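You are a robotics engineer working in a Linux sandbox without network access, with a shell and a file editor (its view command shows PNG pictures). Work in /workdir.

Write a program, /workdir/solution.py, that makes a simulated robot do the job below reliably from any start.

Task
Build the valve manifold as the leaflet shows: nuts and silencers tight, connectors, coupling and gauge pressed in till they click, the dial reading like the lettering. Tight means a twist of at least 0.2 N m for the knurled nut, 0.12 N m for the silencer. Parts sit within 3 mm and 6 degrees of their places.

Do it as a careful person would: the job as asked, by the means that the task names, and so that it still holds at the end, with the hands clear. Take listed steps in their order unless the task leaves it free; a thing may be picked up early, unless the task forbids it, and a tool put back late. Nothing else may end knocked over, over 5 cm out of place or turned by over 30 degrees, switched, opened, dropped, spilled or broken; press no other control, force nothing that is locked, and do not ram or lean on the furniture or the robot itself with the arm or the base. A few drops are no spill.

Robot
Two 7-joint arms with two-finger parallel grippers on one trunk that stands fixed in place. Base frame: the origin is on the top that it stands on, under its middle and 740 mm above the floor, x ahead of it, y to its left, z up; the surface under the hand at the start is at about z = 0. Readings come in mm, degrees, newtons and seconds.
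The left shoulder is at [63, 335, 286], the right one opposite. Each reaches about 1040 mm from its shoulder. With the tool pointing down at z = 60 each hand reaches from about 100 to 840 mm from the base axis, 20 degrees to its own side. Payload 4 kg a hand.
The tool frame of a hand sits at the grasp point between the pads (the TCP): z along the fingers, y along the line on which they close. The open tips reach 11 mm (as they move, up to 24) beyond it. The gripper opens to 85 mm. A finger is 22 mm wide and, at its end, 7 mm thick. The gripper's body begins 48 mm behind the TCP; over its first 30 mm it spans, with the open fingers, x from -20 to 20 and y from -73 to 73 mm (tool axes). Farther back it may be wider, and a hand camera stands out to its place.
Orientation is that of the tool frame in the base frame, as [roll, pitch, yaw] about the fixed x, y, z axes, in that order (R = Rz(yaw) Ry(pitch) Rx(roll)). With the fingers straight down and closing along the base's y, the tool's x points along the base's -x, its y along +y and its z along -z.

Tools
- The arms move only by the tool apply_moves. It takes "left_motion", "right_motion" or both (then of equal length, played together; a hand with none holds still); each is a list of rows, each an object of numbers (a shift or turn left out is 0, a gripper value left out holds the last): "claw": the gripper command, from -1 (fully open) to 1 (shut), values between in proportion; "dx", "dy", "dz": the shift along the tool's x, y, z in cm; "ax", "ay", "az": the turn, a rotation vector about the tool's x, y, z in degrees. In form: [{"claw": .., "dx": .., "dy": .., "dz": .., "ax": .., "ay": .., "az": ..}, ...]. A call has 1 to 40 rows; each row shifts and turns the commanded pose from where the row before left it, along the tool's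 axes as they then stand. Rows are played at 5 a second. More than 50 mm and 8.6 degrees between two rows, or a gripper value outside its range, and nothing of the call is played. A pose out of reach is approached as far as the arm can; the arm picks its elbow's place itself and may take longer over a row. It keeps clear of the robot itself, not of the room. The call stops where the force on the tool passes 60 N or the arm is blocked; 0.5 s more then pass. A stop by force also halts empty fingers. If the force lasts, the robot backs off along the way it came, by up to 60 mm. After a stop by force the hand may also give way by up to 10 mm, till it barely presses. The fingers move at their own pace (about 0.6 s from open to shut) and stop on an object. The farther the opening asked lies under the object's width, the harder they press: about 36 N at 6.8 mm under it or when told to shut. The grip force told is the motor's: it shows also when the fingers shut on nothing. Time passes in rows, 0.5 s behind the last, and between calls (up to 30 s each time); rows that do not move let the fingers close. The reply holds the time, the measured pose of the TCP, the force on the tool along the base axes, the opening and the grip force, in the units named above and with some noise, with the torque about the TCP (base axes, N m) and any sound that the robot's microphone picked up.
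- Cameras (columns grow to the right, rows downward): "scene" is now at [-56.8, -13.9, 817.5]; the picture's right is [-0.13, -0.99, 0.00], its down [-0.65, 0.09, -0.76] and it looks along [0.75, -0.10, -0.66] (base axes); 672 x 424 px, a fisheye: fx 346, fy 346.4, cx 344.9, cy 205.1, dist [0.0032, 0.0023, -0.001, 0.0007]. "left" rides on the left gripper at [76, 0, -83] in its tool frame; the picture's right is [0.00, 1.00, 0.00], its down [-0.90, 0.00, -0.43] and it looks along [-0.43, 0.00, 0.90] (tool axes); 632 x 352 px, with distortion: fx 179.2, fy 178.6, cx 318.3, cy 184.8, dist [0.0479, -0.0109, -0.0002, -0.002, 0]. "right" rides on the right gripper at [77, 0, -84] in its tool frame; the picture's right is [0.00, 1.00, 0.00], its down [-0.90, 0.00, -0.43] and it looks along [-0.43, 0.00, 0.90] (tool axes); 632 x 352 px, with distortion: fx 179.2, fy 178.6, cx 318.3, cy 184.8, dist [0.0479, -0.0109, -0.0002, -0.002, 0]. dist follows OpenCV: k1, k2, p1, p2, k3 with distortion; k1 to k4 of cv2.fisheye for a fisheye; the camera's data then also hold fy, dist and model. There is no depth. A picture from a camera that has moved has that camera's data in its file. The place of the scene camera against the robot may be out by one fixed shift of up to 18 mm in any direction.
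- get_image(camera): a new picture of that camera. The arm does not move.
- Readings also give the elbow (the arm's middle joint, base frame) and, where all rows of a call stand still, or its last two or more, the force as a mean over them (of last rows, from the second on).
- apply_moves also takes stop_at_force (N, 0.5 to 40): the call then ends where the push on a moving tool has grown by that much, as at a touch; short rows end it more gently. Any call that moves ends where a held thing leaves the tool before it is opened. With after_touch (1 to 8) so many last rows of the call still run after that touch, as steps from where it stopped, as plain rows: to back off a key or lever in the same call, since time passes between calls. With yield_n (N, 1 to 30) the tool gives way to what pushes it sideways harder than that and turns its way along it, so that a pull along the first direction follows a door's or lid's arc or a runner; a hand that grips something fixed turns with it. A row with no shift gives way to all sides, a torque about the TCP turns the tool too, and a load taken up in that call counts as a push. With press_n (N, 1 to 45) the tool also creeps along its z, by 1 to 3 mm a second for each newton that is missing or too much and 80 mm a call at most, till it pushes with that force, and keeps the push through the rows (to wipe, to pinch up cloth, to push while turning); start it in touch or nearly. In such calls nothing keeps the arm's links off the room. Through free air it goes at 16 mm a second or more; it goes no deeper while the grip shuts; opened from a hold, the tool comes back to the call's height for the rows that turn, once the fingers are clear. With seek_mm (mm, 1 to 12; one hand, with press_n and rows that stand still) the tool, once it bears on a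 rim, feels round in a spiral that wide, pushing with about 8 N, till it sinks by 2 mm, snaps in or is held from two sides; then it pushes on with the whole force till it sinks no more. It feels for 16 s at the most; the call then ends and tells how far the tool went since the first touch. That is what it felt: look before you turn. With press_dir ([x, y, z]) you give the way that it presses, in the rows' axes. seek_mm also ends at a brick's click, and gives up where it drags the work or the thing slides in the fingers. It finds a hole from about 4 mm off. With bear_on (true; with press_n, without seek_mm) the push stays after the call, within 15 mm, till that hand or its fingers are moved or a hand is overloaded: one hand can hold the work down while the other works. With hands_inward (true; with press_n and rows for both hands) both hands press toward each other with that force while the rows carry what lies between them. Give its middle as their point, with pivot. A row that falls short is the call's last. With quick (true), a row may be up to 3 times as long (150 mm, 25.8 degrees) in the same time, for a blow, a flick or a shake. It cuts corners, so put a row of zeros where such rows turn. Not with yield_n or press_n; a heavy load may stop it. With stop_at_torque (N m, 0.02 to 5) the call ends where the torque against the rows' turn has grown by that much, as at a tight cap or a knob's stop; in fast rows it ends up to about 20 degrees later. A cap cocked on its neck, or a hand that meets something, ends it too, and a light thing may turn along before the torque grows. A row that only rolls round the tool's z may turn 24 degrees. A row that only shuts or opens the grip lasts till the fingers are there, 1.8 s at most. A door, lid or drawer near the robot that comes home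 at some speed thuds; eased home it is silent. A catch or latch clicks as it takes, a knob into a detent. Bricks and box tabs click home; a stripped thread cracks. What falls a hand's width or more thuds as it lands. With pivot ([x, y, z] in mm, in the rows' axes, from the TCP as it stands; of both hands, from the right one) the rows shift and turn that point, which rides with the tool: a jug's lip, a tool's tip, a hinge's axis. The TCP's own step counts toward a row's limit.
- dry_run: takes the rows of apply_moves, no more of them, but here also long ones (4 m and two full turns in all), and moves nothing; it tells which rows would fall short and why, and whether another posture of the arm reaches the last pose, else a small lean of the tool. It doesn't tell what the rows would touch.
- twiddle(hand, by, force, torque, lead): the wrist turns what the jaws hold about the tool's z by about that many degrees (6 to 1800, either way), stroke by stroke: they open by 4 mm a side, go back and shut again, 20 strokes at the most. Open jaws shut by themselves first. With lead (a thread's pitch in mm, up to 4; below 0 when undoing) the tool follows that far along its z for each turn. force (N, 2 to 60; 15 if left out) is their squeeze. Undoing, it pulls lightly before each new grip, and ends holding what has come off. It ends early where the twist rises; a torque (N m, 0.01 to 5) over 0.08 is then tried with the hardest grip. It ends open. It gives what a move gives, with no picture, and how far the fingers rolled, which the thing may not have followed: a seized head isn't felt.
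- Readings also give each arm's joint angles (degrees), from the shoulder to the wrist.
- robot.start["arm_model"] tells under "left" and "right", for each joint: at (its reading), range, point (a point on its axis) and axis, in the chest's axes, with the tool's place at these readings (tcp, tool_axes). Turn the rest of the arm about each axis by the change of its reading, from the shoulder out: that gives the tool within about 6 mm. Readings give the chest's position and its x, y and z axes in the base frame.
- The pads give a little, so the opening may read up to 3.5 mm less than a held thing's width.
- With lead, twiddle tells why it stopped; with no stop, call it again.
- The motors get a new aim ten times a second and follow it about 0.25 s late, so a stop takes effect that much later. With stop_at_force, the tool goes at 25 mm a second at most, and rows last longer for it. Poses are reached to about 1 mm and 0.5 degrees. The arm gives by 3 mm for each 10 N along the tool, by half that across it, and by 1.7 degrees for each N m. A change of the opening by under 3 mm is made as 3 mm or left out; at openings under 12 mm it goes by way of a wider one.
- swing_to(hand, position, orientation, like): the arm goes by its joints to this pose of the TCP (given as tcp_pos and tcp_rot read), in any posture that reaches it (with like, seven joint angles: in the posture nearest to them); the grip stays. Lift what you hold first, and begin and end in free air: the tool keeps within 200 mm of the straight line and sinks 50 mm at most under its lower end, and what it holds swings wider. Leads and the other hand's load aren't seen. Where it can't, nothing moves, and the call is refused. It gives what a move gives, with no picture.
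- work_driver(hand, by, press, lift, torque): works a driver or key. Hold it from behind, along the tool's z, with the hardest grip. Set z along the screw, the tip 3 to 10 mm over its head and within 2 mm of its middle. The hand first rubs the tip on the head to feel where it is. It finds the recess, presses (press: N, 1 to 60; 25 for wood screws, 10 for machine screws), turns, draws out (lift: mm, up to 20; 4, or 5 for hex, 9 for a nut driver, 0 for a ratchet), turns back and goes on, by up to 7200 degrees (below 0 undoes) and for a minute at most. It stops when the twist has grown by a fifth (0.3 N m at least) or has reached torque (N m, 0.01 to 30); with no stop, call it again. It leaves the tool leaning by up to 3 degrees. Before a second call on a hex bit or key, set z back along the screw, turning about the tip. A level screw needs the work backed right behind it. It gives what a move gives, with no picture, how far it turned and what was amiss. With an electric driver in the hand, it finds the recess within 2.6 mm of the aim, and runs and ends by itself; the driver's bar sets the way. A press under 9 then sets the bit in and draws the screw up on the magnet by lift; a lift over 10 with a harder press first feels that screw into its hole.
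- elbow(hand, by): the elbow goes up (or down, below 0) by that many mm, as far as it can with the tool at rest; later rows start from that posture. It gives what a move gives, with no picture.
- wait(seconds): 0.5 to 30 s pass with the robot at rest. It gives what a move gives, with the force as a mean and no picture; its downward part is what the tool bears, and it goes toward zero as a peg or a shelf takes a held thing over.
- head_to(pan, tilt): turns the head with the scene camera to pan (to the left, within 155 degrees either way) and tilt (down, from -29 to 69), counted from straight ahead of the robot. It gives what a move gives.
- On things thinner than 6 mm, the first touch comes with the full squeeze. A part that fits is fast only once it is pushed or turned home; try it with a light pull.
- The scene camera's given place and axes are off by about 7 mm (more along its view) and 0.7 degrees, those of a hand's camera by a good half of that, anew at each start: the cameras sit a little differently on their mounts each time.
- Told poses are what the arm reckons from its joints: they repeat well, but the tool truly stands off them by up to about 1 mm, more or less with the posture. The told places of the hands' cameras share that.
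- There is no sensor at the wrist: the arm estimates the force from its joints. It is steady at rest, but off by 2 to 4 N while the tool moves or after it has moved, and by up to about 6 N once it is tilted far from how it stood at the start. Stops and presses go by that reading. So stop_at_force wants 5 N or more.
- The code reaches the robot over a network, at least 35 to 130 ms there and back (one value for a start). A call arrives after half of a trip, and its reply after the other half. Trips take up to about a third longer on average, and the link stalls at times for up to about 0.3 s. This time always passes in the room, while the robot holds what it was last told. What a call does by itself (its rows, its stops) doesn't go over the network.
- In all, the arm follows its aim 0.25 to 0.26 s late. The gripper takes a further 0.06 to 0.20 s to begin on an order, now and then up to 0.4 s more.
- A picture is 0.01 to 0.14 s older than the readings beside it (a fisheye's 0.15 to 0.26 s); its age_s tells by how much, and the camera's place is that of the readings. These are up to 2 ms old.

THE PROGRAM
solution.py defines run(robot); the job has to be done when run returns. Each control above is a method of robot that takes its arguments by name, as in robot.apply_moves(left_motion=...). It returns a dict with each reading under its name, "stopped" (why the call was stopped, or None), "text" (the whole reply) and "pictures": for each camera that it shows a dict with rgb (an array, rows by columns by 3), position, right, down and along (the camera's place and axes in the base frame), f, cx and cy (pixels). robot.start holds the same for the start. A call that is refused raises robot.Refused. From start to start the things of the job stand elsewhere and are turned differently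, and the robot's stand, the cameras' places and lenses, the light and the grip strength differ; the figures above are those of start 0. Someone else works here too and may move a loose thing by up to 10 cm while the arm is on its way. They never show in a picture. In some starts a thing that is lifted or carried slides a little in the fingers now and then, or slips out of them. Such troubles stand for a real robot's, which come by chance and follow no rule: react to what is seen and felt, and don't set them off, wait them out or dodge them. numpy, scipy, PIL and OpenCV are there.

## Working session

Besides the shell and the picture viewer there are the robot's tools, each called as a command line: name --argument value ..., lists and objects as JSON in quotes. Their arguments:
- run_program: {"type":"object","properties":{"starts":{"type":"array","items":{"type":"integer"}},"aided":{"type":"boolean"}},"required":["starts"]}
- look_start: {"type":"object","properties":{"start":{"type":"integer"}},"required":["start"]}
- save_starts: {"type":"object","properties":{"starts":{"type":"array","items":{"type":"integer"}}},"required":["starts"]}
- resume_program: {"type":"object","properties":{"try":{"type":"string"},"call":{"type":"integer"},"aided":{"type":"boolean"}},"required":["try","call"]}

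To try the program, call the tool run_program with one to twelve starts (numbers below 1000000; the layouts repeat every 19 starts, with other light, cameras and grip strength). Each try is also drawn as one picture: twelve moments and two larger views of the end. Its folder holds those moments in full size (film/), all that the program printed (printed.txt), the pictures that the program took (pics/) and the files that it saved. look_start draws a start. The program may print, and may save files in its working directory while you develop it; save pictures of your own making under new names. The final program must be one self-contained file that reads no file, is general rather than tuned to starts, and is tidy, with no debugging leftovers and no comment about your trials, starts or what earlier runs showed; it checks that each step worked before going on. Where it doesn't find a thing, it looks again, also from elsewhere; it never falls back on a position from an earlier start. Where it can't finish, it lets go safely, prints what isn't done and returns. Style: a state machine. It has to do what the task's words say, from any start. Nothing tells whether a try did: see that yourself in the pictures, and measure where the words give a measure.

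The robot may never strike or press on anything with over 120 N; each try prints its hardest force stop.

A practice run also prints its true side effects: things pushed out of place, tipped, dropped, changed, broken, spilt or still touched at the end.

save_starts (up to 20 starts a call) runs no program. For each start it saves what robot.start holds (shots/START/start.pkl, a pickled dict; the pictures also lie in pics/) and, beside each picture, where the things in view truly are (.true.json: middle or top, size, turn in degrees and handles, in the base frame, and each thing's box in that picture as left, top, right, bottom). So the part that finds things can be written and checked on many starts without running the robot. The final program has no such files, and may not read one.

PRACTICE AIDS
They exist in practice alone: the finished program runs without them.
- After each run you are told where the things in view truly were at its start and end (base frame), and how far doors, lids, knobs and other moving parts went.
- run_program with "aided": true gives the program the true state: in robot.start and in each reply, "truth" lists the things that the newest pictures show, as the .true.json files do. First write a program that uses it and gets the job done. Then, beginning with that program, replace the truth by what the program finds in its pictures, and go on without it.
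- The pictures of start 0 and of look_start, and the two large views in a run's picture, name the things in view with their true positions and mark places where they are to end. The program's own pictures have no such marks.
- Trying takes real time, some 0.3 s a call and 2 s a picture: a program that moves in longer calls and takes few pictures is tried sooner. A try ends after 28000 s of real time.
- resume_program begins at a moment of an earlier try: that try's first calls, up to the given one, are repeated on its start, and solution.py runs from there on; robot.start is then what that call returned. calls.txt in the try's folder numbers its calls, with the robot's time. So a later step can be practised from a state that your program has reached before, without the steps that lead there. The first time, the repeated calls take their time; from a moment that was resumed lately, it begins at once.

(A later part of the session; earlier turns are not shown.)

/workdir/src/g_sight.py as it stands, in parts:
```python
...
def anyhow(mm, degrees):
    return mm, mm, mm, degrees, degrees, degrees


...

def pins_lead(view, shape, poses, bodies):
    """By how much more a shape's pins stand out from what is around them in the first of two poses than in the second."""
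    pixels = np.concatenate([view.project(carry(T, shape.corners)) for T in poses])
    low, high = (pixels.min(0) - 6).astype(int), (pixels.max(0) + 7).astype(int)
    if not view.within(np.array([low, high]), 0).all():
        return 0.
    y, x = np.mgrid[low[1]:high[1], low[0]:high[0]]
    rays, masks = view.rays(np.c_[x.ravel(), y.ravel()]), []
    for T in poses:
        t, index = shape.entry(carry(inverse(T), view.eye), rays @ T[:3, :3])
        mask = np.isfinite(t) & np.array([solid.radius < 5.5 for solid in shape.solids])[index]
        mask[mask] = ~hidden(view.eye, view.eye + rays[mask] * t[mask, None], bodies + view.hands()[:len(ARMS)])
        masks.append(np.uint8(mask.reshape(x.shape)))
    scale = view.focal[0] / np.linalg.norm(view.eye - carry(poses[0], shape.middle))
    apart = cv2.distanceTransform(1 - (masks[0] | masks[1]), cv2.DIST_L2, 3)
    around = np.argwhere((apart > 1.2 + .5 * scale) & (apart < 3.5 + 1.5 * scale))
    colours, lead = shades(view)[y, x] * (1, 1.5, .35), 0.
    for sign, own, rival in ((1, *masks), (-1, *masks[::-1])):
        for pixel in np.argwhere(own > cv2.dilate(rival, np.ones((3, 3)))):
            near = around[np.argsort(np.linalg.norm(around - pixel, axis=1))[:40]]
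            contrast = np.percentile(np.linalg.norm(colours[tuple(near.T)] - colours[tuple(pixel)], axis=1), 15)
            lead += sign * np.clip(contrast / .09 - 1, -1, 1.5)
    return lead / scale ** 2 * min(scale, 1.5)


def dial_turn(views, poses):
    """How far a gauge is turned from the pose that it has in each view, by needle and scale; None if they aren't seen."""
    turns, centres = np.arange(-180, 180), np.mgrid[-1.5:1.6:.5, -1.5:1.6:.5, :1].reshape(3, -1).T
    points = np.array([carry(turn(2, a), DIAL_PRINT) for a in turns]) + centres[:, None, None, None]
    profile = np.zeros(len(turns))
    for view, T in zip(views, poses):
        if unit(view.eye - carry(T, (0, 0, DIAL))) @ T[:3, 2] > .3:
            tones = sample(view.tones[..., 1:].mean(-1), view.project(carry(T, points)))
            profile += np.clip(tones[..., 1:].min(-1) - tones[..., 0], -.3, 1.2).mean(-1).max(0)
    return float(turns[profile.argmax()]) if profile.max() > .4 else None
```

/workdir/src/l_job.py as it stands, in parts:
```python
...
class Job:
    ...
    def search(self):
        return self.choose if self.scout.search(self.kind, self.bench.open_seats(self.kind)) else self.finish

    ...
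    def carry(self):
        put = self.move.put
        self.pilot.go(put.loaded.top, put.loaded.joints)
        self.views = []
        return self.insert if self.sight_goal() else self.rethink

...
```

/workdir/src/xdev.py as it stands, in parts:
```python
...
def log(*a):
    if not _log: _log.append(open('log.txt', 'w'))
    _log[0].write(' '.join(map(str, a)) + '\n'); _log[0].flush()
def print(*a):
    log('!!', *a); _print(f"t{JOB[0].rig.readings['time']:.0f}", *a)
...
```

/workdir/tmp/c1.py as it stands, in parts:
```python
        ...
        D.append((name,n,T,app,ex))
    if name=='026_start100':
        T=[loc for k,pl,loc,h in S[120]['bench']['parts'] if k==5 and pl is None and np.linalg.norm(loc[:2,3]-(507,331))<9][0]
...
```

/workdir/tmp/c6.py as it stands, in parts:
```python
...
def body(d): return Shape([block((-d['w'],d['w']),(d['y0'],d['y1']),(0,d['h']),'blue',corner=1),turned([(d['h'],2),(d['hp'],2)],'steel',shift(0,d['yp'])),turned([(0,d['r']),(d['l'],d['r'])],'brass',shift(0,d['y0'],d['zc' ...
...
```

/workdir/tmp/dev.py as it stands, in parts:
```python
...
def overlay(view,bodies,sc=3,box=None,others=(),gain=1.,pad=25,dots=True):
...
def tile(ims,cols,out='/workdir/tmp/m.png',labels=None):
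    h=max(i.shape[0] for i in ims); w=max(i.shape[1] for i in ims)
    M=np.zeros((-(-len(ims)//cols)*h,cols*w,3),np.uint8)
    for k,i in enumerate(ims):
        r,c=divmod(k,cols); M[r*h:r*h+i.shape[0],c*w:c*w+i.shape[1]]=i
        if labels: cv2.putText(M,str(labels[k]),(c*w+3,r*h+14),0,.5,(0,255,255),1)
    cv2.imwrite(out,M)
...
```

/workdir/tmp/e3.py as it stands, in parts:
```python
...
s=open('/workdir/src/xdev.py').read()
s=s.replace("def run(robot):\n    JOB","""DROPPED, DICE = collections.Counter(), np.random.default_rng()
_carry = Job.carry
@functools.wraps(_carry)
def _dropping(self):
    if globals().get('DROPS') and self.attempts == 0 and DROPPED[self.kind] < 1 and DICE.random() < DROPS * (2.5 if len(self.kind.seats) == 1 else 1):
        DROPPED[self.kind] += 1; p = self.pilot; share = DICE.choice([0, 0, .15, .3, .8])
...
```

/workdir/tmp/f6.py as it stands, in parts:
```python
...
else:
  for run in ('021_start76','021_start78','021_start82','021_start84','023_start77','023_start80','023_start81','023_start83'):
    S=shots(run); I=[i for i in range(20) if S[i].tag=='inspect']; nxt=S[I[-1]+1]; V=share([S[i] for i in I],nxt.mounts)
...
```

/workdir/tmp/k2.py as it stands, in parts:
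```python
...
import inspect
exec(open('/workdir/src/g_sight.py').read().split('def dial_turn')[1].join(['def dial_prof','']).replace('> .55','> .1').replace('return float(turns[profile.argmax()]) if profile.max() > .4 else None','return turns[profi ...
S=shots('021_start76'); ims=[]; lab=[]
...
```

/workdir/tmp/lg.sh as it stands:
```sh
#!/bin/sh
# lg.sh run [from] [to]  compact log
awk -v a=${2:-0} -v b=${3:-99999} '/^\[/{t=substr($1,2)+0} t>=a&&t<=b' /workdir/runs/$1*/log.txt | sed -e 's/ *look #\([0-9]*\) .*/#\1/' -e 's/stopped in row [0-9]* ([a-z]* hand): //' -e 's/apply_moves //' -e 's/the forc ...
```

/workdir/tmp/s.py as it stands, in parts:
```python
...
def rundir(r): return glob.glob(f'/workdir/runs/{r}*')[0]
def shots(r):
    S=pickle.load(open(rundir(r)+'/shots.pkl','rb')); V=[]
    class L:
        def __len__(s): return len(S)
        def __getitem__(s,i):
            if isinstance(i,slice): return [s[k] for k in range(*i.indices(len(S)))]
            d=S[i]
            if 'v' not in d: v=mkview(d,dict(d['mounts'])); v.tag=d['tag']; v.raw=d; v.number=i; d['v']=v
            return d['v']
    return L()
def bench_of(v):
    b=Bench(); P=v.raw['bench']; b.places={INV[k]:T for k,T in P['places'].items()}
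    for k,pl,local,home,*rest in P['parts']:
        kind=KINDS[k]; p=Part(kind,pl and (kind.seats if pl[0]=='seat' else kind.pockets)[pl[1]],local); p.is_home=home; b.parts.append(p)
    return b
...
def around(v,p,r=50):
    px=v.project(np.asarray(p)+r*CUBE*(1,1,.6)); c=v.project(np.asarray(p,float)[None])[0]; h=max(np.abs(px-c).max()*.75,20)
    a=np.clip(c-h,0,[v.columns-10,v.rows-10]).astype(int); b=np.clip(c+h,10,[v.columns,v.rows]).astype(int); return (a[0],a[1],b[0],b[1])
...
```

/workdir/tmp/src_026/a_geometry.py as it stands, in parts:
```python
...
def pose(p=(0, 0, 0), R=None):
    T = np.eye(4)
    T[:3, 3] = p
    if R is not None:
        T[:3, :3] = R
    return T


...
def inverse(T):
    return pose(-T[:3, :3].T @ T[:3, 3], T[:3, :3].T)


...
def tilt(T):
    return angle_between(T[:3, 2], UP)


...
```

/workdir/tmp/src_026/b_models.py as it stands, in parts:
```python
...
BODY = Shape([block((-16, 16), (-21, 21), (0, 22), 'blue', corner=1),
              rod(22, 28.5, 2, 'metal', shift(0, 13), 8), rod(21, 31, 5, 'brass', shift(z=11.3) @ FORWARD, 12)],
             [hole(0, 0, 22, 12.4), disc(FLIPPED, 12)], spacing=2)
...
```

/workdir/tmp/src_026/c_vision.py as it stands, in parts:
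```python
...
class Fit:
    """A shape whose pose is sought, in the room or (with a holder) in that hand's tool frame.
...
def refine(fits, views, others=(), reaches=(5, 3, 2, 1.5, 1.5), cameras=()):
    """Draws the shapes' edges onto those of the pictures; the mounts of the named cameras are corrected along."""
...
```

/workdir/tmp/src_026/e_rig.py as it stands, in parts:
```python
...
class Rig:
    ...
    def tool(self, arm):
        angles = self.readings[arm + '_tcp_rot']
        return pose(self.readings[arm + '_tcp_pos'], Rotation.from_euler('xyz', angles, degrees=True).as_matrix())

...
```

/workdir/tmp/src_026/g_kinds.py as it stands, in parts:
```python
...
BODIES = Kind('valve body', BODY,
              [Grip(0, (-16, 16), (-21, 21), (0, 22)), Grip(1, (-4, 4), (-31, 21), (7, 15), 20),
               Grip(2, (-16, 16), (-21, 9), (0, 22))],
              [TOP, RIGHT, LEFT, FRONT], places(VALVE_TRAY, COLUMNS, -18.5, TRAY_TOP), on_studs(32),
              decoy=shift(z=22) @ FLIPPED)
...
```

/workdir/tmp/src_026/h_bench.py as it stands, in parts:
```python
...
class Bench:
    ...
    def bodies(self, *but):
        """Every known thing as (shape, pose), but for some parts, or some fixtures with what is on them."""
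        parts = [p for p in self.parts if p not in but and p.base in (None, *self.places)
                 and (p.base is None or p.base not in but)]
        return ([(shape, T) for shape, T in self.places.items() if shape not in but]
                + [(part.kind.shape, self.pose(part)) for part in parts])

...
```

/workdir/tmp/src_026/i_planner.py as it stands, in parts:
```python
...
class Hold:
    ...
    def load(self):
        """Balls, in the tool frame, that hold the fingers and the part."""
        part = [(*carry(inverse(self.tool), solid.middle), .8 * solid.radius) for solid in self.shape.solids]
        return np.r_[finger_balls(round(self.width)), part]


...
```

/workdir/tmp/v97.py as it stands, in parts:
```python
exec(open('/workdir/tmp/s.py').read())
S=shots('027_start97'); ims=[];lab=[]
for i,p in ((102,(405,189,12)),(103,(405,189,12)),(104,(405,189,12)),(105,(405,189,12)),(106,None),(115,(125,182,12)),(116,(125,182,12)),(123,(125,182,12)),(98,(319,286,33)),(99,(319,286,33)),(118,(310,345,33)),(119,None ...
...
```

View /workdir/tmp/m.png

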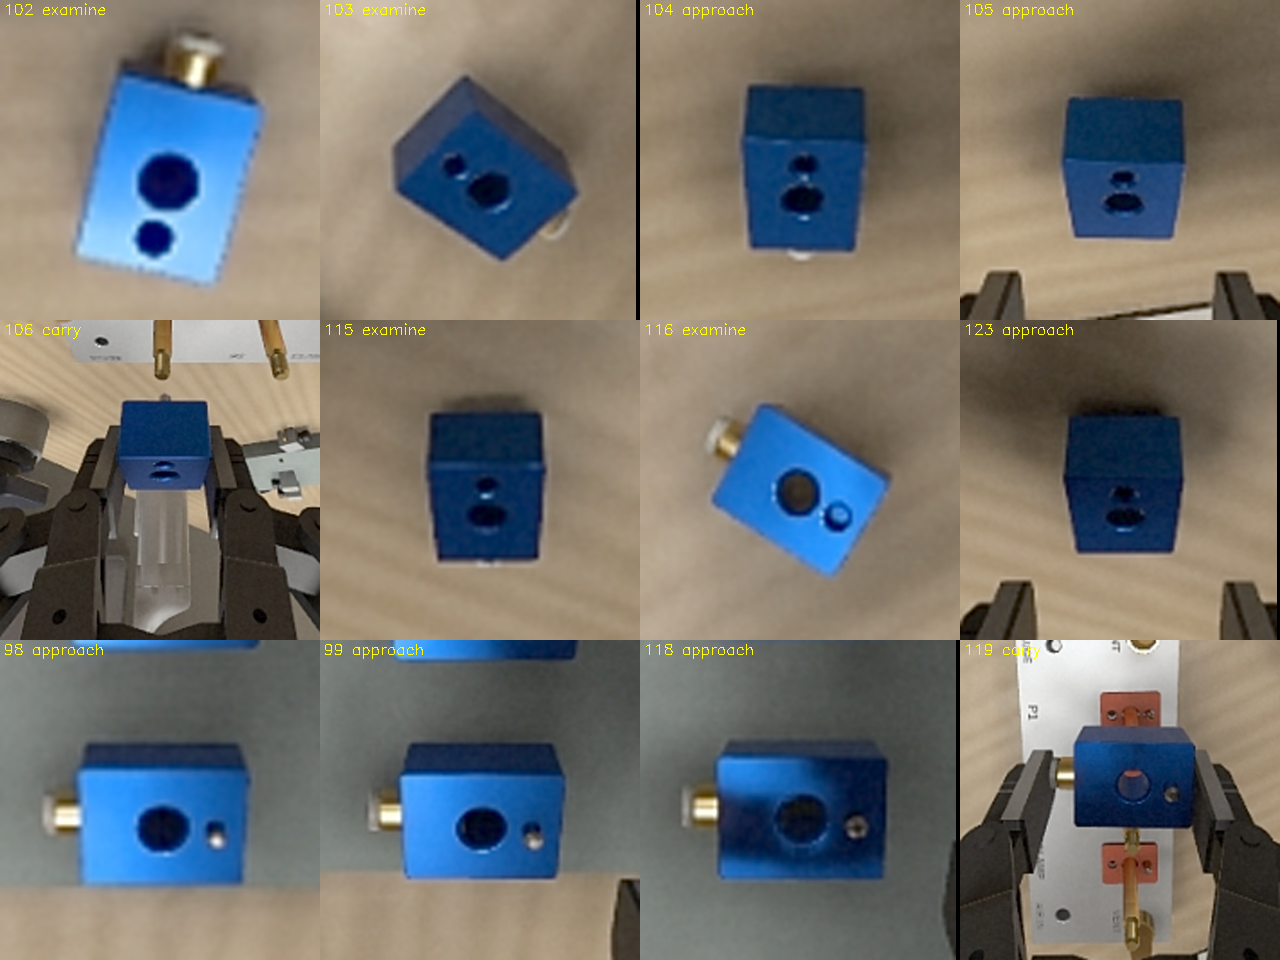

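```bash
cd /workdir && cat > tmp/h1.py <<'E'
import re,glob,numpy as np,collections
np.set_printoptions(precision=1,suppress=True)
D=collections.defaultdict(list)
for run in sorted(glob.glob('runs/027*')):
    kind=None
    for l in open(run+'/log.txt'):
        m=re.match(r'\[(\d+)s c\d+\] (\w+) (.*) (left|right)',l)
        if m: t,state,kind=m.group(1),m.group(2),m.group(3)
        m=re.search(r'look #(\d+)',l)
        if m: n=m.group(1)
        m=re.search(r'hold \[([^]]*)\] TRUE\[([^]]*)\] tilt (\S+)/(\S+)',l)
        if m: D[kind].append((run[-3:],n,state,np.array(m.group(1).split(),float),np.array(m.group(2).split(),float),m.group(3),m.group(4)))
for k,v in D.items():
    T=np.array([x[4] for x in v]); med=np.median(T,0); e=np.linalg.norm(T-med,axis=1)
    print(k,len(v),'median',med,'p50/90',np.percentile(e,[50,90]))
    last=None
    for x,ee in zip(v,e):
        if ee>3.5 and not (k=='valve body' and x[0]=='t97') and (last is None or int(x[1])-last>6 or int(x[1])<last): print('   ',x[0],'#'+x[1],x[2],x[3],x[4],x[5],x[6]); last=int(x[1])
E
python tmp/h1.py;  W=300 tmp/lg.sh 027_start101 890 2000 | grep -v '^\[[0-9]*s \(grasp\|rethink\|back_off\|recover\|release\|carry\)' | sed 's/TRUE/T/; s/| faith[0-9]*//g; s/c[0-9]* z[0-9.]* w[0-9.]* stop:force |//; s/c[0-9]* {.press_n[^}]*}//; s/stop:it sank[^|]*//; s/| refit[^|]*//g' | awk '!/insert/ || n++%3==0' | cut -c1-220 | head -64
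```

```text
seal plate 42 median [ 0.   0.  -0.6] p50/90 [1.7 2.9]
    101 #74 carry [-0.4 -1.3  5.   0.4 -0.5 -0.1] [2.5 0.3 5.7] 4 1
valve body 197 median [ 0.   0.9 -6.2] p50/90 [2.1 5.9]
    101 #86 carry [-0.1  0.3 -0.  -0.2 -0.1  0. ] [ 0.7 -0.3 -0.3] 0 0
    101 #113 carry [-0.1  0.  -0.  -0.   0.1 -0. ] [ 0.3 -2.6 -5.3] 179 0
    101 #177 insert [-0.  -0.3 -0.  -0.  -0.7 -0. ] [ 2.4 -0.5 -4. ] 174 1
    101 #185 carry [-0.8  0.3 -0.3 -0.4 -2.1  0. ] [ 2.7 -0.6 -3.7] 171 2
    101 #196 carry [ 1.3  0.1  1.5 -0.5  0.4  0.1] [-0.3  2.6  0. ] 92 90
    t96 #92 carry [ 0.1  0.4 -0.1 -0.5  0.5  0.1] [ 0.8  0.2 -0.2] 0 1
    t96 #103 carry [ 1.   0.5  1.8 -0.4  1.2  0.1] [-0.8  0.8  0.6] 2 1
    t99 #75 carry [-0.5  0.4 -0.3  0.8  0.4 -0. ] [-0.5  0.6  0.1] 0 1
    t99 #86 carry [-0.3  0.4 -0.2  0.9  0.2 -0. ] [-0.5  0.4  0.1] 1 1
coil 20 median [ 0.2  0.3 -0.1] p50/90 [0.9 1.7]
knurled nut 25 median [0.1 0.2 0. ] p50/90 [1.2 3.3]
    t96 #208 carry [-3.2  1.5  3.7 -0.  -1.2 -0. ] [2.3 4.3 0.7] 1 1
connector 72 median [-0.5 -0.3 -0.2] p50/90 [1.3 2.4]
    t96 #257 carry [-5.3  0.3  5.8  0.4  1.4 -0. ] [0.1 0.6 7.6] 1 1
[897s search|#80|#81| identify valve body c2.0 m0.95 M2.97 p[547.4 387.2 5.5] yaw-179.8 tilt8.6| add valve body p[547.4 387.2 5.5] yaw-179.8 tilt8.6 loose
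[908s examine|#82|#83| identify valve body c1.6 m0.81 M2.44 p[548. 384.4 5.3] yaw-178.7 tilt16.6| add valve body p[548. 384.4 5.3] yaw-178.7 tilt16.6 loose
[922s choose| PLAN left c29 w52 seat | lean0v sl0 op14 at[643. 507. 22.] | lean0^ sl0 op14 at[460. 244. 32.] cpu5
[922s approach|#84| part c1.0 m0.67 [1.1 -0.4 0 0. 0. 0.5]|#85| part c0.9 m0.64 [0.1 -0.1 0 0. 0. 0.8]
[952s insert|#87| hold [-0.4 0.1 -0.1 0. -0.5 0 ] T[0.4 -0.3 -0.6] tilt 0/0|  feel short2.0 miss[0.6 -0.4] h0.4
[964s verify| standing valve body c1.9 m0.96 [-0.2 -0.4 -0.9 0.3 0.5 0 ]| -> HOME
[964s choose| PLAN left c30 w52 seat | lean0v sl0 op14 at[681. 554. 22.] | lean0v sl0 op14 at[457. 303. 32.] cpu2
[964s approach|#89| part c2.1 m0.96 [-0.1 -0.2 0 0. 0. 0.1]|#90| part c2.0 m0.96 [0 -0.1 0 0. 0. 0.3]
[1006s verify| standing valve body c1.9 m0.95 [-0.4 0.1 -1.2 -0.2 0.5 -0.2]| -> HOME
[1006s choose| PLAN left c54 w52 seat | lean17^ sl16 op14 at[548. 384. 5.] | lean0v sl0 op14 at[453. 361. 32.] cpu1
[1006s approach|#94| part c1.7 m0.90 [-0.4 0 -0.2 -0.3 -0.9 0.6]|#95| part c1.8 m0.91 [0.2 -0.9 -0.8 -2.1 -1. 0.6]
[1063s insert|#99| hold [0.4 0.5 0.2 -0.1 -0.5 0.1] T[0.9 -1.2 -5.5] tilt 179/1|  feel short17.1 miss[0.2 0.2] h15.3|  z75.8 w52.1 | pressed h15.2 off[-0.4 0.2]
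[1137s verify| standing valve body c1.7 m0.57 [0.8 -1. 1.2 1. 0.2 -2.6]| -> standing
[1137s examine|#105|#106| add valve body p[679.9 554.5 24.2] yaw-128.8 tilt1.0 placed
[1148s choose| PLAN left c32 w52 seat | lean1v sl1 op14 at[680. 555. 24.] | lean0v sl0 op14 at[453. 360. 32.] cpu2
[1148s approach|#107| part c1.9 m0.87 [0.8 -0.7 0. 0 0 -2.5]|#108| part c1.7 m0.79 [0.1 -0.2 0. 0 0 -0.6]
[1178s insert|#110| hold [-0.2 -0.1 -0.4 -2.9 0.4 0.2] T[-0.9 -1.9 -4.7] tilt 171/3
[1258s insert|#116| hold [-0.2 0.3 -0.1 -0.1 -0.4 -0.1] T[2.5 1.4 -4.7] tilt 179/0|  feel short6.2 miss[-0.2 0 ] h4.4
[1269s verify| standing valve body c0.9 m0.58 [-0.3 -0.3 -0.1 0.4 0 -2.8]| -> standing
[1269s choose| PLAN left c30 w52 seat | lean1v sl1 op14 at[643. 507. 23.] | lean0v sl0 op14 at[450. 360. 32.] cpu2
[1269s approach|#118| part c1.2 m0.58 [-0.2 0 0. 0 0 -1.1]|#119| part c1.1 m0.52 [0.2 -0.3 0. 0 0 -0.4]
[1284s examine|#120|#121| add valve body p[642.5 506.7 22.9] yaw-131.3 tilt0.5 placed
[1295s choose| PLAN left c46 w32 seat | lean0v sl0 op14 at[643. 507. 23.] | lean0v sl0 op7 at[450. 360. 32.] cpu1
[1295s approach|#122| part c1.9 m0.70 [-1.5 -0.9 0. 0. 0. 2.8]|#123| part c0.9 m0.76 [0 0.5 0 0. 0. 0.1]
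[1381s insert|#129| hold [0.3 0.6 0.1 0. -0.3 0 ] T[0.2 0 -7.3] tilt 172/1|  feel short7.1 miss[-0.7 -0.4] h4.6
[1392s verify| standing valve body c0.7 m0.81 [0.1 -0.4 0.2 0.1 0.1 0.1]| -> standing
[1392s choose| PLAN left c43 w32 seat | lean0v sl0 op14 at[643. 507. 23.] | lean0v sl0 op7 at[450. 362. 32.] cpu2
[1392s approach|#131| part c1.9 m0.69 [0 -0.9 0. 0 0. 0.4]|#132| part c1.0 m0.67 [0 0.2 0. 0. 0 -0.3]
[1451s insert|#138| hold [0.1 0.3 0 0. -0.9 0. ] T[0.1 0.4 -6.9] tilt 171/1|  feel short6.5 miss[0.5 0.1] h4.5
[1462s verify| standing valve body c0.5 m0.75 [0.2 -0.1 1. 0.1 0.1 0.2]| -> standing
[1462s choose| PLAN left c42 w32 seat | lean0v sl0 op14 at[643. 506. 24.] | lean0v sl0 op7 at[451. 362. 32.] cpu2
[1462s approach|#140| part c1.8 m0.65 [0.1 -0.4 0. 0 0. 0. ]|#141| part c1.0 m0.77 [0.1 0.8 0 0. 0 -0.4]
[1527s verify| standing valve body c0.7 m0.77 [0.2 -0.6 -0.2 0.4 0.1 0.3]| -> standing
[1527s choose| PLAN left c43 w32 seat | lean0v sl0 op14 at[642. 507. 22.] | lean0v sl0 op7 at[450. 362. 32.] cpu2
[1527s approach|#147| part c1.9 m0.77 [0. -0.6 0. 0 0. 0.5]|#148| part c0.9 m0.76 [-0.1 0.2 0. 0 0. 0.1]
[1551s insert|#150| hold [-0.2 0 -0.1 0 -0.6 -0.1] T[2. -0.4 -7. ] tilt 170/1|  feel short49.4 miss[-0.3 0.3] h47.2|  z99.4 w31.9 | pressed h36.1 off[-1.7 -0.4]
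[1596s verify| standing valve body c0.3 m0.73 [-0.2 -0.2 1. 0.4 0 0.2]| -> standing
[1596s choose| PLAN left c43 w32 seat | lean0v sl0 op14 at[643. 507. 24.] | lean0v sl0 op7 at[450. 362. 32.] cpu2
[1596s approach|#154| part c1.8 m0.68 [-0.2 -0.8 0. 0. 0. 0.6]|#155| part c1.0 m0.73 [0. 0.2 0 0 0 -0.6]
[1652s insert|#160| hold [-0.2 0.1 -0.1 0.2 -0.8 0 ] T[-1.2 0.8 -5.5] tilt 171/1|  feel short5.2 miss[0 0.2] h3.5
[1662s verify| standing valve body c1.0 m0.80 [-0.3 -0.6 -1.1 0.1 -0.2 -0.4]| -> standing
[1662s choose| PLAN left c43 w32 seat | lean0v sl0 op14 at[643. 507. 22.] | lean0v sl0 op7 at[450. 362. 32.] cpu2
[1662s approach|#162| part c1.9 m0.73 [-0.1 -0.3 0. 0. 0. 0.5]|#163| part c0.9 m0.67 [0. 0 0. 0 0 -0.3]
[1731s verify| standing valve body c0.3 m0.57 [-0.1 0 1. 0 0. -0.1]| -> standing
[1731s choose| PLAN left c42 w32 seat | lean0v sl0 op14 at[643. 507. 24.] | lean0v sl0 op7 at[448. 362. 32.] cpu2
[1731s approach|#170| part c1.4 m0.72 [0 0.4 0 0. 0. 0.6]|#171| part c0.9 m0.73 [0. -0.5 0. 0. 0. 0.1]
[1754s insert|#173| hold [-0.1 0 -0.1 0. -0.9 0. ] T[2.5 -0.4 -4.8] tilt 170/1|  feel short47.2 miss[-1.5 -0.3] h45.2|  z106.9 w31.9 | pressed h40.3 off[-2.2 -0.9]
[1829s insert|#179| hold [0.1 0.3 0. 0.5 -0.3 -0.1] T[-0.9 0.4 -4.4] tilt 176/1|  feel short4.6 miss[0 0.8] h3.1
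[1840s verify| standing valve body c0.7 m0.67 [-0.3 -0.4 0.2 0.2 -0.2 -0.1]| -> standing
[1840s choose| PLAN left c43 w32 seat | lean0v sl0 op14 at[643. 507. 23.] | lean0v sl0 op7 at[447. 362. 32.] cpu2
[1840s approach|#181| part c1.5 m0.72 [0. 0.2 0 0. 0. 0.1]|#182| part c0.8 m0.66 [-0.1 -0.5 0. 0. 0. 0.2]
[1916s insert|#188| hold [0.2 0.1 0.1 0 -0.2 0. ] T[3.4 0.1 -3.7] tilt 174/1|  feel short37.1 miss[-2.1 -0.1] h35.2|  z77.7 w31.9 | pressed h11.5 off[-3.4 -0.1]
[1945s search|#190|#191| identify valve body c2.0 m0.84 M3.32 p[610.1 512.6 26. ] yaw-121.8 tilt9.8| identify valve body c2.2 m0.52 M2.46 p[605.5 505.7 49.2] yaw146.0 tilt81.1| add valve body p[610.1 512.6 26. ] yaw-121.
[1956s examine|#192|#193| identify valve body c1.8 m0.98 M3.28 p[606.6 514.4 48. ] yaw58.1 tilt168.8| add valve body p[606.6 514.4 48. ] yaw58.1 tilt168.8 loose
[1971s choose| PLAN left c93 w32 table | lean56^ sl0 op14 at[607. 514. 48.] | lean45v sl0 op14 at[280. 454. 21.] cpu14
[1971s approach|#194| part c1.7 m0.95 [0.1 0.8 0.5 0.1 -0.1 0.3]|#195| part c1.6 m0.94 [0.2 0.2 0.8 0.3 -0.2 -0.2]
```

```bash
cd /workdir && cat > tmp/b1.py <<'E'
exec(open('/workdir/tmp/s.py').read())
D=[]
for run in ['027_start97','027_start101','027_start96','027_start99','026_start93','025_start90','024_start87','023_start77','025_start92','026_start100']:
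    S=shots(run); aided=run.startswith('027'); c=collections.Counter()
    for i in range(len(S)):
        d=S[i].raw if False else None
    raw=pickle.load(open(rundir(run)+'/shots.pkl','rb'))
    for i,d in enumerate(raw):
        if d['kind']!=2 or d['tag'] not in('approach','carry','insert'): continue
        v=S[i]; b=bench_of(v); tool=v.tools[v.camera]
        if d['hold']: T=tool@inverse(d['hold'][0]); part=None
        else:
            part=min((p for p in b.parts if p.kind is BODIES and not p.is_home),key=lambda p:np.linalg.norm((b.pose(p)-tool)[:2,3]),default=None)
            if not part: continue
            T=b.pose(part)
        ok=True
        if aided:
            t=min(((np.linalg.norm(np.array(t['centre'])-carry(T,BODY.middle)),t['tilt']) for t in d.get('truth',[]) if 'centre' in t and 'body' in str(t.get('name',t.get('what',t)))),default=None)
            if not t or t[0]>12: continue
            if abs(t[1]-tilt(T))<25 and abs(t[1]-90)>30: ok=True
            elif abs(t[1]-(180-tilt(T)))<25 and abs(t[1]-90)>30: ok=False
            else: continue
        c[ok,d['tag']]+=1
        if c[ok,d['tag']]>14: continue
        fit,=refine([Fit(BODY,T,anyhow(1.5,2))],[v],b.bodies(part) if part else b.bodies(),(4,3,2,2,1.5))
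        T=fit.pose if ok else fit.pose@BODIES.decoy
        if not ok: T=T
        D.append((run,i,d['tag'],T,b.parts.index(part) if part else None))
pickle.dump(D,open('/workdir/tmp/body.pkl','wb')); print(len(D))
E
python tmp/b1.py; cat > tmp/b2.py <<'E'
exec(open('/workdir/tmp/s.py').read())
D=pickle.load(open('/workdir/tmp/body.pkl','rb')); last=None; R=collections.defaultdict(list)
for run,i,tag,T,n in D:
    if run!=last: S=shots(run); last=run
    v=S[i]; b=bench_of(v)
    R['up' if tilt(T)<90 else 'down',tag=='approach'].append((round(pins_lead(v,BODY,(T,T@BODIES.decoy),b.bodies(b.parts[n]) if n is not None else b.bodies())),run[-3:],i))
for k,v in R.items(): print(k,len(v),np.percentile([x[0] for x in v],[10,50,90]),sorted(v)[:6])
E
python tmp/b2.py
```

```text
209
('up', True) 66 [31.  47.5 61.5] [(6, '101', 84), (6, '101', 85), (24, 't97', 117), (28, 't92', 60), (29, 't90', 64), (30, 't99', 78)]
('down', True) 30 [-36.1 -22.5  -6.7] [(-41, '101', 108), (-38, 't97', 149), (-37, 't97', 122), (-36, '101', 95), (-35, 't97', 123), (-34, 't97', 104)]
('down', False) 56 [-62.5 -43.5 -31. ] [(-68, '101', 133), (-68, '101', 134), (-67, 't97', 144), (-66, '101', 124), (-64, 't97', 138), (-63, 't97', 137)]
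('up', False) 57 [53.8 79.  97. ] [(48, '101', 202), (49, 't87', 63), (49, 't87', 64), (52, 't87', 59), (52, 't97', 119), (52, 't99', 92)]
```

```bash
cd /workdir && cat > tmp/b3.py <<'E'
exec(open('/workdir/tmp/s.py').read())
import inspect
src=open('/workdir/src/g_sight.py').read(); src=src[src.index('def pins_lead(view'):src.index('def dial_turn')]
src=src.replace("np.clip(contrast / .09 - 1, -1, 1.5)","np.clip(np.minimum(contrast / .09 - 1, (colours[tuple(pixel)][0] - TH) / .1), -1, 1.5)")
TH=np.array([-1.15,-1.05,-.95,-.8]); exec(src)
D=pickle.load(open('/workdir/tmp/body.pkl','rb')); last=None; R=collections.defaultdict(list)
for run,i,tag,T,n in D:
    if run!=last: S=shots(run); last=run
    v=S[i]; b=bench_of(v)
    R['up' if tilt(T)<90 else 'down',tag=='approach'].append((pins_lead(v,BODY,(T,T@BODIES.decoy),b.bodies(b.parts[n]) if n is not None else b.bodies())+0*TH,run[-3:],i))
for k,v in R.items():
    print(k,len(v))
    for j,th in enumerate(TH): print('  ',th,np.percentile([x[0][j] for x in v],[10,50,90]),[(round(x[0][j]),x[1],x[2]) for x in sorted(v,key=lambda x:x[0][j])[:5]])
E
python tmp/b3.py
```

```text
('up', True) 66
   -1.15 [ 6.8  16.63 27.8 ] [(-31, '101', 85), (-23, '101', 84), (0, 't96', 102), (2, 't87', 66), (2, 't87', 67)]
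   -1.05 [ 2.7  13.58 24.38] [(-31, '101', 85), (-23, '101', 84), (-6, 't87', 66), (-4, 't96', 102), (-3, 't87', 67)]
   -0.95 [-2.28  9.61 21.99] [(-31, '101', 85), (-23, '101', 84), (-14, 't87', 66), (-7, 't87', 67), (-6, 't96', 102)]
   -0.8 [-9.2   3.14 12.72] [(-31, '101', 85), (-23, '101', 84), (-23, 't87', 66), (-14, 't87', 67), (-13, 't90', 59)]
('down', True) 30
   -1.15 [17.24 24.42 32.91] [(13, 't97', 123), (16, 't97', 180), (16, 't97', 148), (17, '101', 194), (20, '101', 94)]
   -1.05 [19.38 25.33 32.91] [(16, 't97', 180), (16, 't97', 148), (17, '101', 194), (20, '101', 94), (21, '101', 195)]
   -0.95 [19.38 26.67 32.91] [(16, 't97', 180), (16, 't97', 148), (17, '101', 194), (20, '101', 94), (21, '101', 195)]
   -0.8 [19.38 26.67 33.51] [(16, 't97', 180), (16, 't97', 148), (17, '101', 194), (20, '101', 94), (21, '101', 195)]
('down', False) 56
   -1.15 [20.16 46.98 60.33] [(-2, '101', 138), (11, '101', 137), (17, '101', 114), (18, '101', 112), (19, '101', 97)]
   -1.05 [26.96 48.78 60.35] [(7, '101', 138), (18, '101', 137), (22, '101', 114), (25, '101', 112), (25, '101', 128)]
   -0.95 [33.92 51.6  60.35] [(15, '101', 138), (24, '101', 137), (28, '101', 114), (30, '101', 128), (33, '101', 113)]
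   -0.8 [44.76 54.53 60.4 ] [(29, '101', 138), (35, '101', 137), (37, '101', 128), (40, '101', 114), (42, '101', 113)]
('up', False) 57
   -1.15 [16.26 48.83 94.09] [(9, '101', 91), (11, 't92', 58), (12, 't92', 57), (14, 't92', 52), (14, '101', 92)]
   -1.05 [14.1  41.58 92.62] [(7, '101', 91), (10, 't92', 58), (10, 't92', 52), (11, '101', 92), (11, 't92', 57)]
   -0.95 [ 8.59 37.21 90.52] [(3, '101', 91), (7, 't92', 52), (7, '101', 92), (7, 't92', 58), (8, 't92', 57)]
   -0.8 [ 2.86 29.58 81.37] [(-3, '101', 91), (0, 't92', 58), (0, '101', 92), (1, 't92', 57), (2, 't92', 51)]
```

```bash
cd /workdir && cat > tmp/b4.py <<'E'
exec(open('/workdir/tmp/s.py').read())
D={(r[-3:],i):(r,T) for r,i,tag,T,n in pickle.load(open('/workdir/tmp/body.pkl','rb'))}; ims=[];lab=[]
for k in [('101',84),('101',85),('t96',102),('t87',66),('t87',67),('101',91),('t92',58),('101',138),('101',137),('t97',123),('101',194),('101',94)]:
    r,T=D[k]; v=shots(r)[k[1]]
    ims.append(overlay(v,[],210,around(v,carry(T,BODY.middle),30),dots=False,gain=1.3)); lab.append(f'{k} {tilt(T):.0f}')
tile(ims,6,labels=lab)
E
python tmp/b4.py
```

```text
(no output)
```

View /workdir/tmp/m.png

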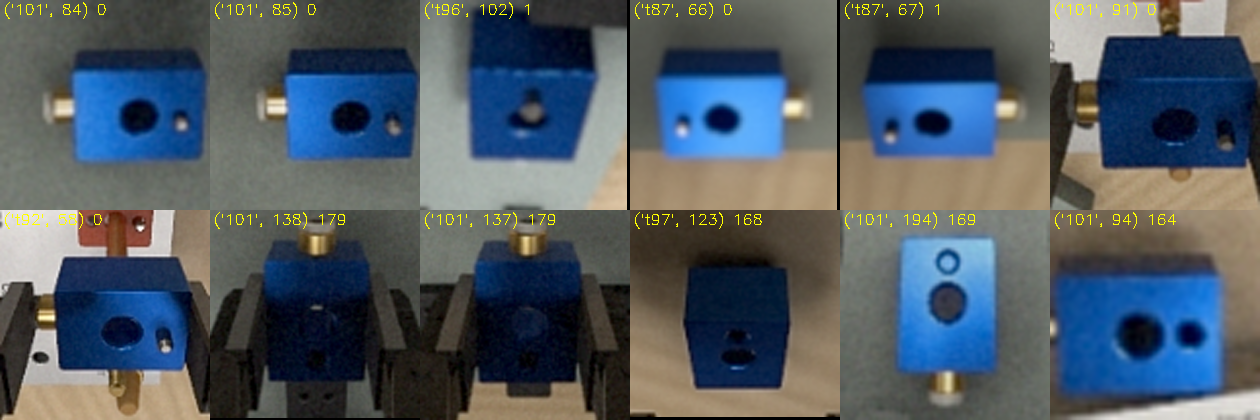

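```bash
cd /workdir; ls; wc -l src/*.py; cat build.sh; cat src/g_sight.py
```

```text
build.sh
old
pics
runs
shots
solution.py
src
start0
tmp
   305 src/a_geometry.py
    60 src/b_models.py
   231 src/c_vision.py
   128 src/d_arms.py
    85 src/e_rig.py
   179 src/f_search.py
   119 src/g_kinds.py
   210 src/g_plan.py
   115 src/g_sight.py
   131 src/h_bench.py
   300 src/i_planner.py
   137 src/j_pilot.py
   206 src/k_scout.py
   455 src/l_job.py
   128 src/xdev.py
  2789 total
#!/bin/sh
# usage: build.sh [time limit]  -> development build ; build.sh final -> the plain program
cd /workdir
cat src/[a-l]_*.py > solution.py
[ "$1" = final ] || { echo "LIMIT = ${1:-9000}" >> solution.py; cat src/xdev.py >> solution.py; }
python -m pyflakes solution.py 2>/dev/null; python -c "import ast;ast.parse(open('solution.py').read())"; wc -l solution.py


# ---------------------------------------------------------------------------
# Recognising a part
# ---------------------------------------------------------------------------

CUBE = np.array(list(itertools.product((-1., 1.), repeat=3)))
REST_BONUS = .25
# The gauge's needle and the ticks of its scale, as angle and radius; each point comes with two blank ones beside it.
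DIAL_INK = [(225, r) for r in np.arange(-1, 9, .5)] + [(225 - 13.5 * k, 15.5) for k in range(21)]
DIAL_PRINT = np.array([carry(turn(2, a), [(r, side, DIAL) for side in (0, -1.8, 1.8)]) for a, r in DIAL_INK])


def on_level(mm, degrees):
    """The expected error of a pose that can only shift and turn on its level."""
    return mm, mm, .05, .02, .02, degrees


def anyhow(mm, degrees):
    return mm, mm, mm, degrees, degrees, degrees


class Sighting:
    """A pose of a part, with how well the colours (about -3 to 3) and the edges (0 to 1) bear it out."""

    def __init__(self, T, colour, match, merit):
        self.pose, self.colour, self.match, self.merit = T, colour, match, merit
        self.score = colour + 5 * match
        self.is_sure = colour > -.6 and match > .35 and self.score > 2.6


class Spot:
    """The pictures that show a place among known bodies, for judging which part lies there and how."""

    def __init__(self, kind, point, views, bodies):
        self.kind, self.point, self.bodies, self.obstacles = kind, point, bodies, Obstacles(bodies)
        probes = point + 9 * CUBE + (0, 0, 4)
        views = [view for view in views if view.within(view.project(point[None]), 8)[0]
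                 and hidden(view.eye, probes, bodies + view.hands()).mean() < .7]
        self.views = sorted(views, key=lambda view: np.linalg.norm(view.eye - point))[:4]
        around = point + (kind.shape.radius + 36) * CUBE
        self.backdrops = [Backdrop(view, bodies, around, telling=kind.telling) for view in self.views]
        scales = [view.focal[0] / np.linalg.norm(view.eye - point) for view in self.views]
        self.size = max(kind.shape.skin[2].sum() / 4 * np.square(scales).sum(), 1.)

    def merit(self, T):
        """Evidence of the colours, less a penalty if the part would float or sink into something."""
        touch = self.obstacles.clearance(as_balls(carry(T, self.kind.shape.points)), 10.)
        return support(self.backdrops, self.kind.shape, T)[0] / self.size - .15 * max(abs(touch) - 1.5, 0.)

    def judge(self, T, sigma, reaches=(4, 3, 2.5, 2, 1.5, 1.5)):
        fit, = refine([Fit(self.kind.shape, T, sigma)], self.views, self.bodies, reaches)
        total, count = support(self.backdrops, self.kind.shape, fit.pose)
        match = fit.match * min(fit.seen / 25, 1.)
        return Sighting(fit.pose, total / max(count, self.size / 4), match, self.merit(fit.pose) + match)

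    def identify(self, *rivals):
        """The likeliest pose: at rest on the table or a fixture, or leaning; or that of a rival sighting."""
        kind, guesses = self.kind, []
        for level in {0., self.obstacles.level(self.point)}:
            for poses in kind.ways_to_lie(12, level):
                poses = [moved(T, (*self.point[:2], 0)) for T in poses]
                guesses += best_poses(self.backdrops, kind.shape, poses, 16, 2)[:3]
        guesses.sort(key=lambda T: -self.merit(T) - REST_BONUS * kind.rests_at(T))
        found = sorted((self.judge(T, on_level(3, 8)) for T in guesses[:10]), key=lambda sighting: -sighting.merit)
        if found[0].merit > .3:
            other = [s for s in found if angle_between(s.pose[2, :3], found[0].pose[2, :3]) > 20][:1]
            found += [self.judge(climb(self.merit, s.pose, kind.shape.middle, ((2.5, 10), (1.2, 5))), anyhow(2, 6))
                      for s in found[:1] + other if s.merit > found[0].merit - .6]
        return functools.reduce(self.likelier, [*found, *rivals])

    def likelier(self, *pair):
        """The likelier of two sightings; the pins help to tell the sides of a block apart."""
        first, second = (sighting.merit + REST_BONUS * self.kind.rests_at(sighting.pose) for sighting in pair)
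        if self.kind.decoy is not None and abs(first - second) < .7:
            poses = [sighting.pose for sighting in pair]
            first += .025 * np.mean([pins_lead(view, self.kind.shape, poses, self.bodies) for view in self.views])
        return pair[int(second > first)]


def pins_lead(view, shape, poses, bodies):
    """By how much more a shape's pins stand out from what is around them in the first of two poses than in the second."""
    pixels = np.concatenate([view.project(carry(T, shape.corners)) for T in poses])
    low, high = (pixels.min(0) - 6).astype(int), (pixels.max(0) + 7).astype(int)
    if not view.within(np.array([low, high]), 0).all():
        return 0.
    y, x = np.mgrid[low[1]:high[1], low[0]:high[0]]
    rays, masks = view.rays(np.c_[x.ravel(), y.ravel()]), []
    for T in poses:
        t, index = shape.entry(carry(inverse(T), view.eye), rays @ T[:3, :3])
        mask = np.isfinite(t) & np.array([solid.radius < 5.5 for solid in shape.solids])[index]
        mask[mask] = ~hidden(view.eye, view.eye + rays[mask] * t[mask, None], bodies + view.hands()[:len(ARMS)])
        masks.append(np.uint8(mask.reshape(x.shape)))
    scale = view.focal[0] / np.linalg.norm(view.eye - carry(poses[0], shape.middle))
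    apart = cv2.distanceTransform(1 - (masks[0] | masks[1]), cv2.DIST_L2, 3)
    around = np.argwhere((apart > 1.2 + .5 * scale) & (apart < 3.5 + 1.5 * scale))
    colours, lead = shades(view)[y, x] * (1, 1.5, .35), 0.
    for sign, own, rival in ((1, *masks), (-1, *masks[::-1])):
        for pixel in np.argwhere(own > cv2.dilate(rival, np.ones((3, 3)))):
            near = around[np.argsort(np.linalg.norm(around - pixel, axis=1))[:40]]
            contrast = np.percentile(np.linalg.norm(colours[tuple(near.T)] - colours[tuple(pixel)], axis=1), 15)
            lead += sign * np.clip(contrast / .09 - 1, -1, 1.5)
    return lead / scale ** 2 * min(scale, 1.5)


def dial_turn(views, poses):
    """How far a gauge is turned from the pose that it has in each view, by needle and scale; None if they aren't seen."""
    turns, centres = np.arange(-180, 180), np.mgrid[-1.5:1.6:.5, -1.5:1.6:.5, :1].reshape(3, -1).T
    points = np.array([carry(turn(2, a), DIAL_PRINT) for a in turns]) + centres[:, None, None, None]
    profile = np.zeros(len(turns))
    for view, T in zip(views, poses):
        if unit(view.eye - carry(T, (0, 0, DIAL))) @ T[:3, 2] > .3:
            tones = sample(view.tones[..., 1:].mean(-1), view.project(carry(T, points)))
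            profile += np.clip(tones[..., 1:].min(-1) - tones[..., 0], -.3, 1.2).mean(-1).max(0)
    return float(turns[profile.argmax()]) if profile.max() > .4 else None
```

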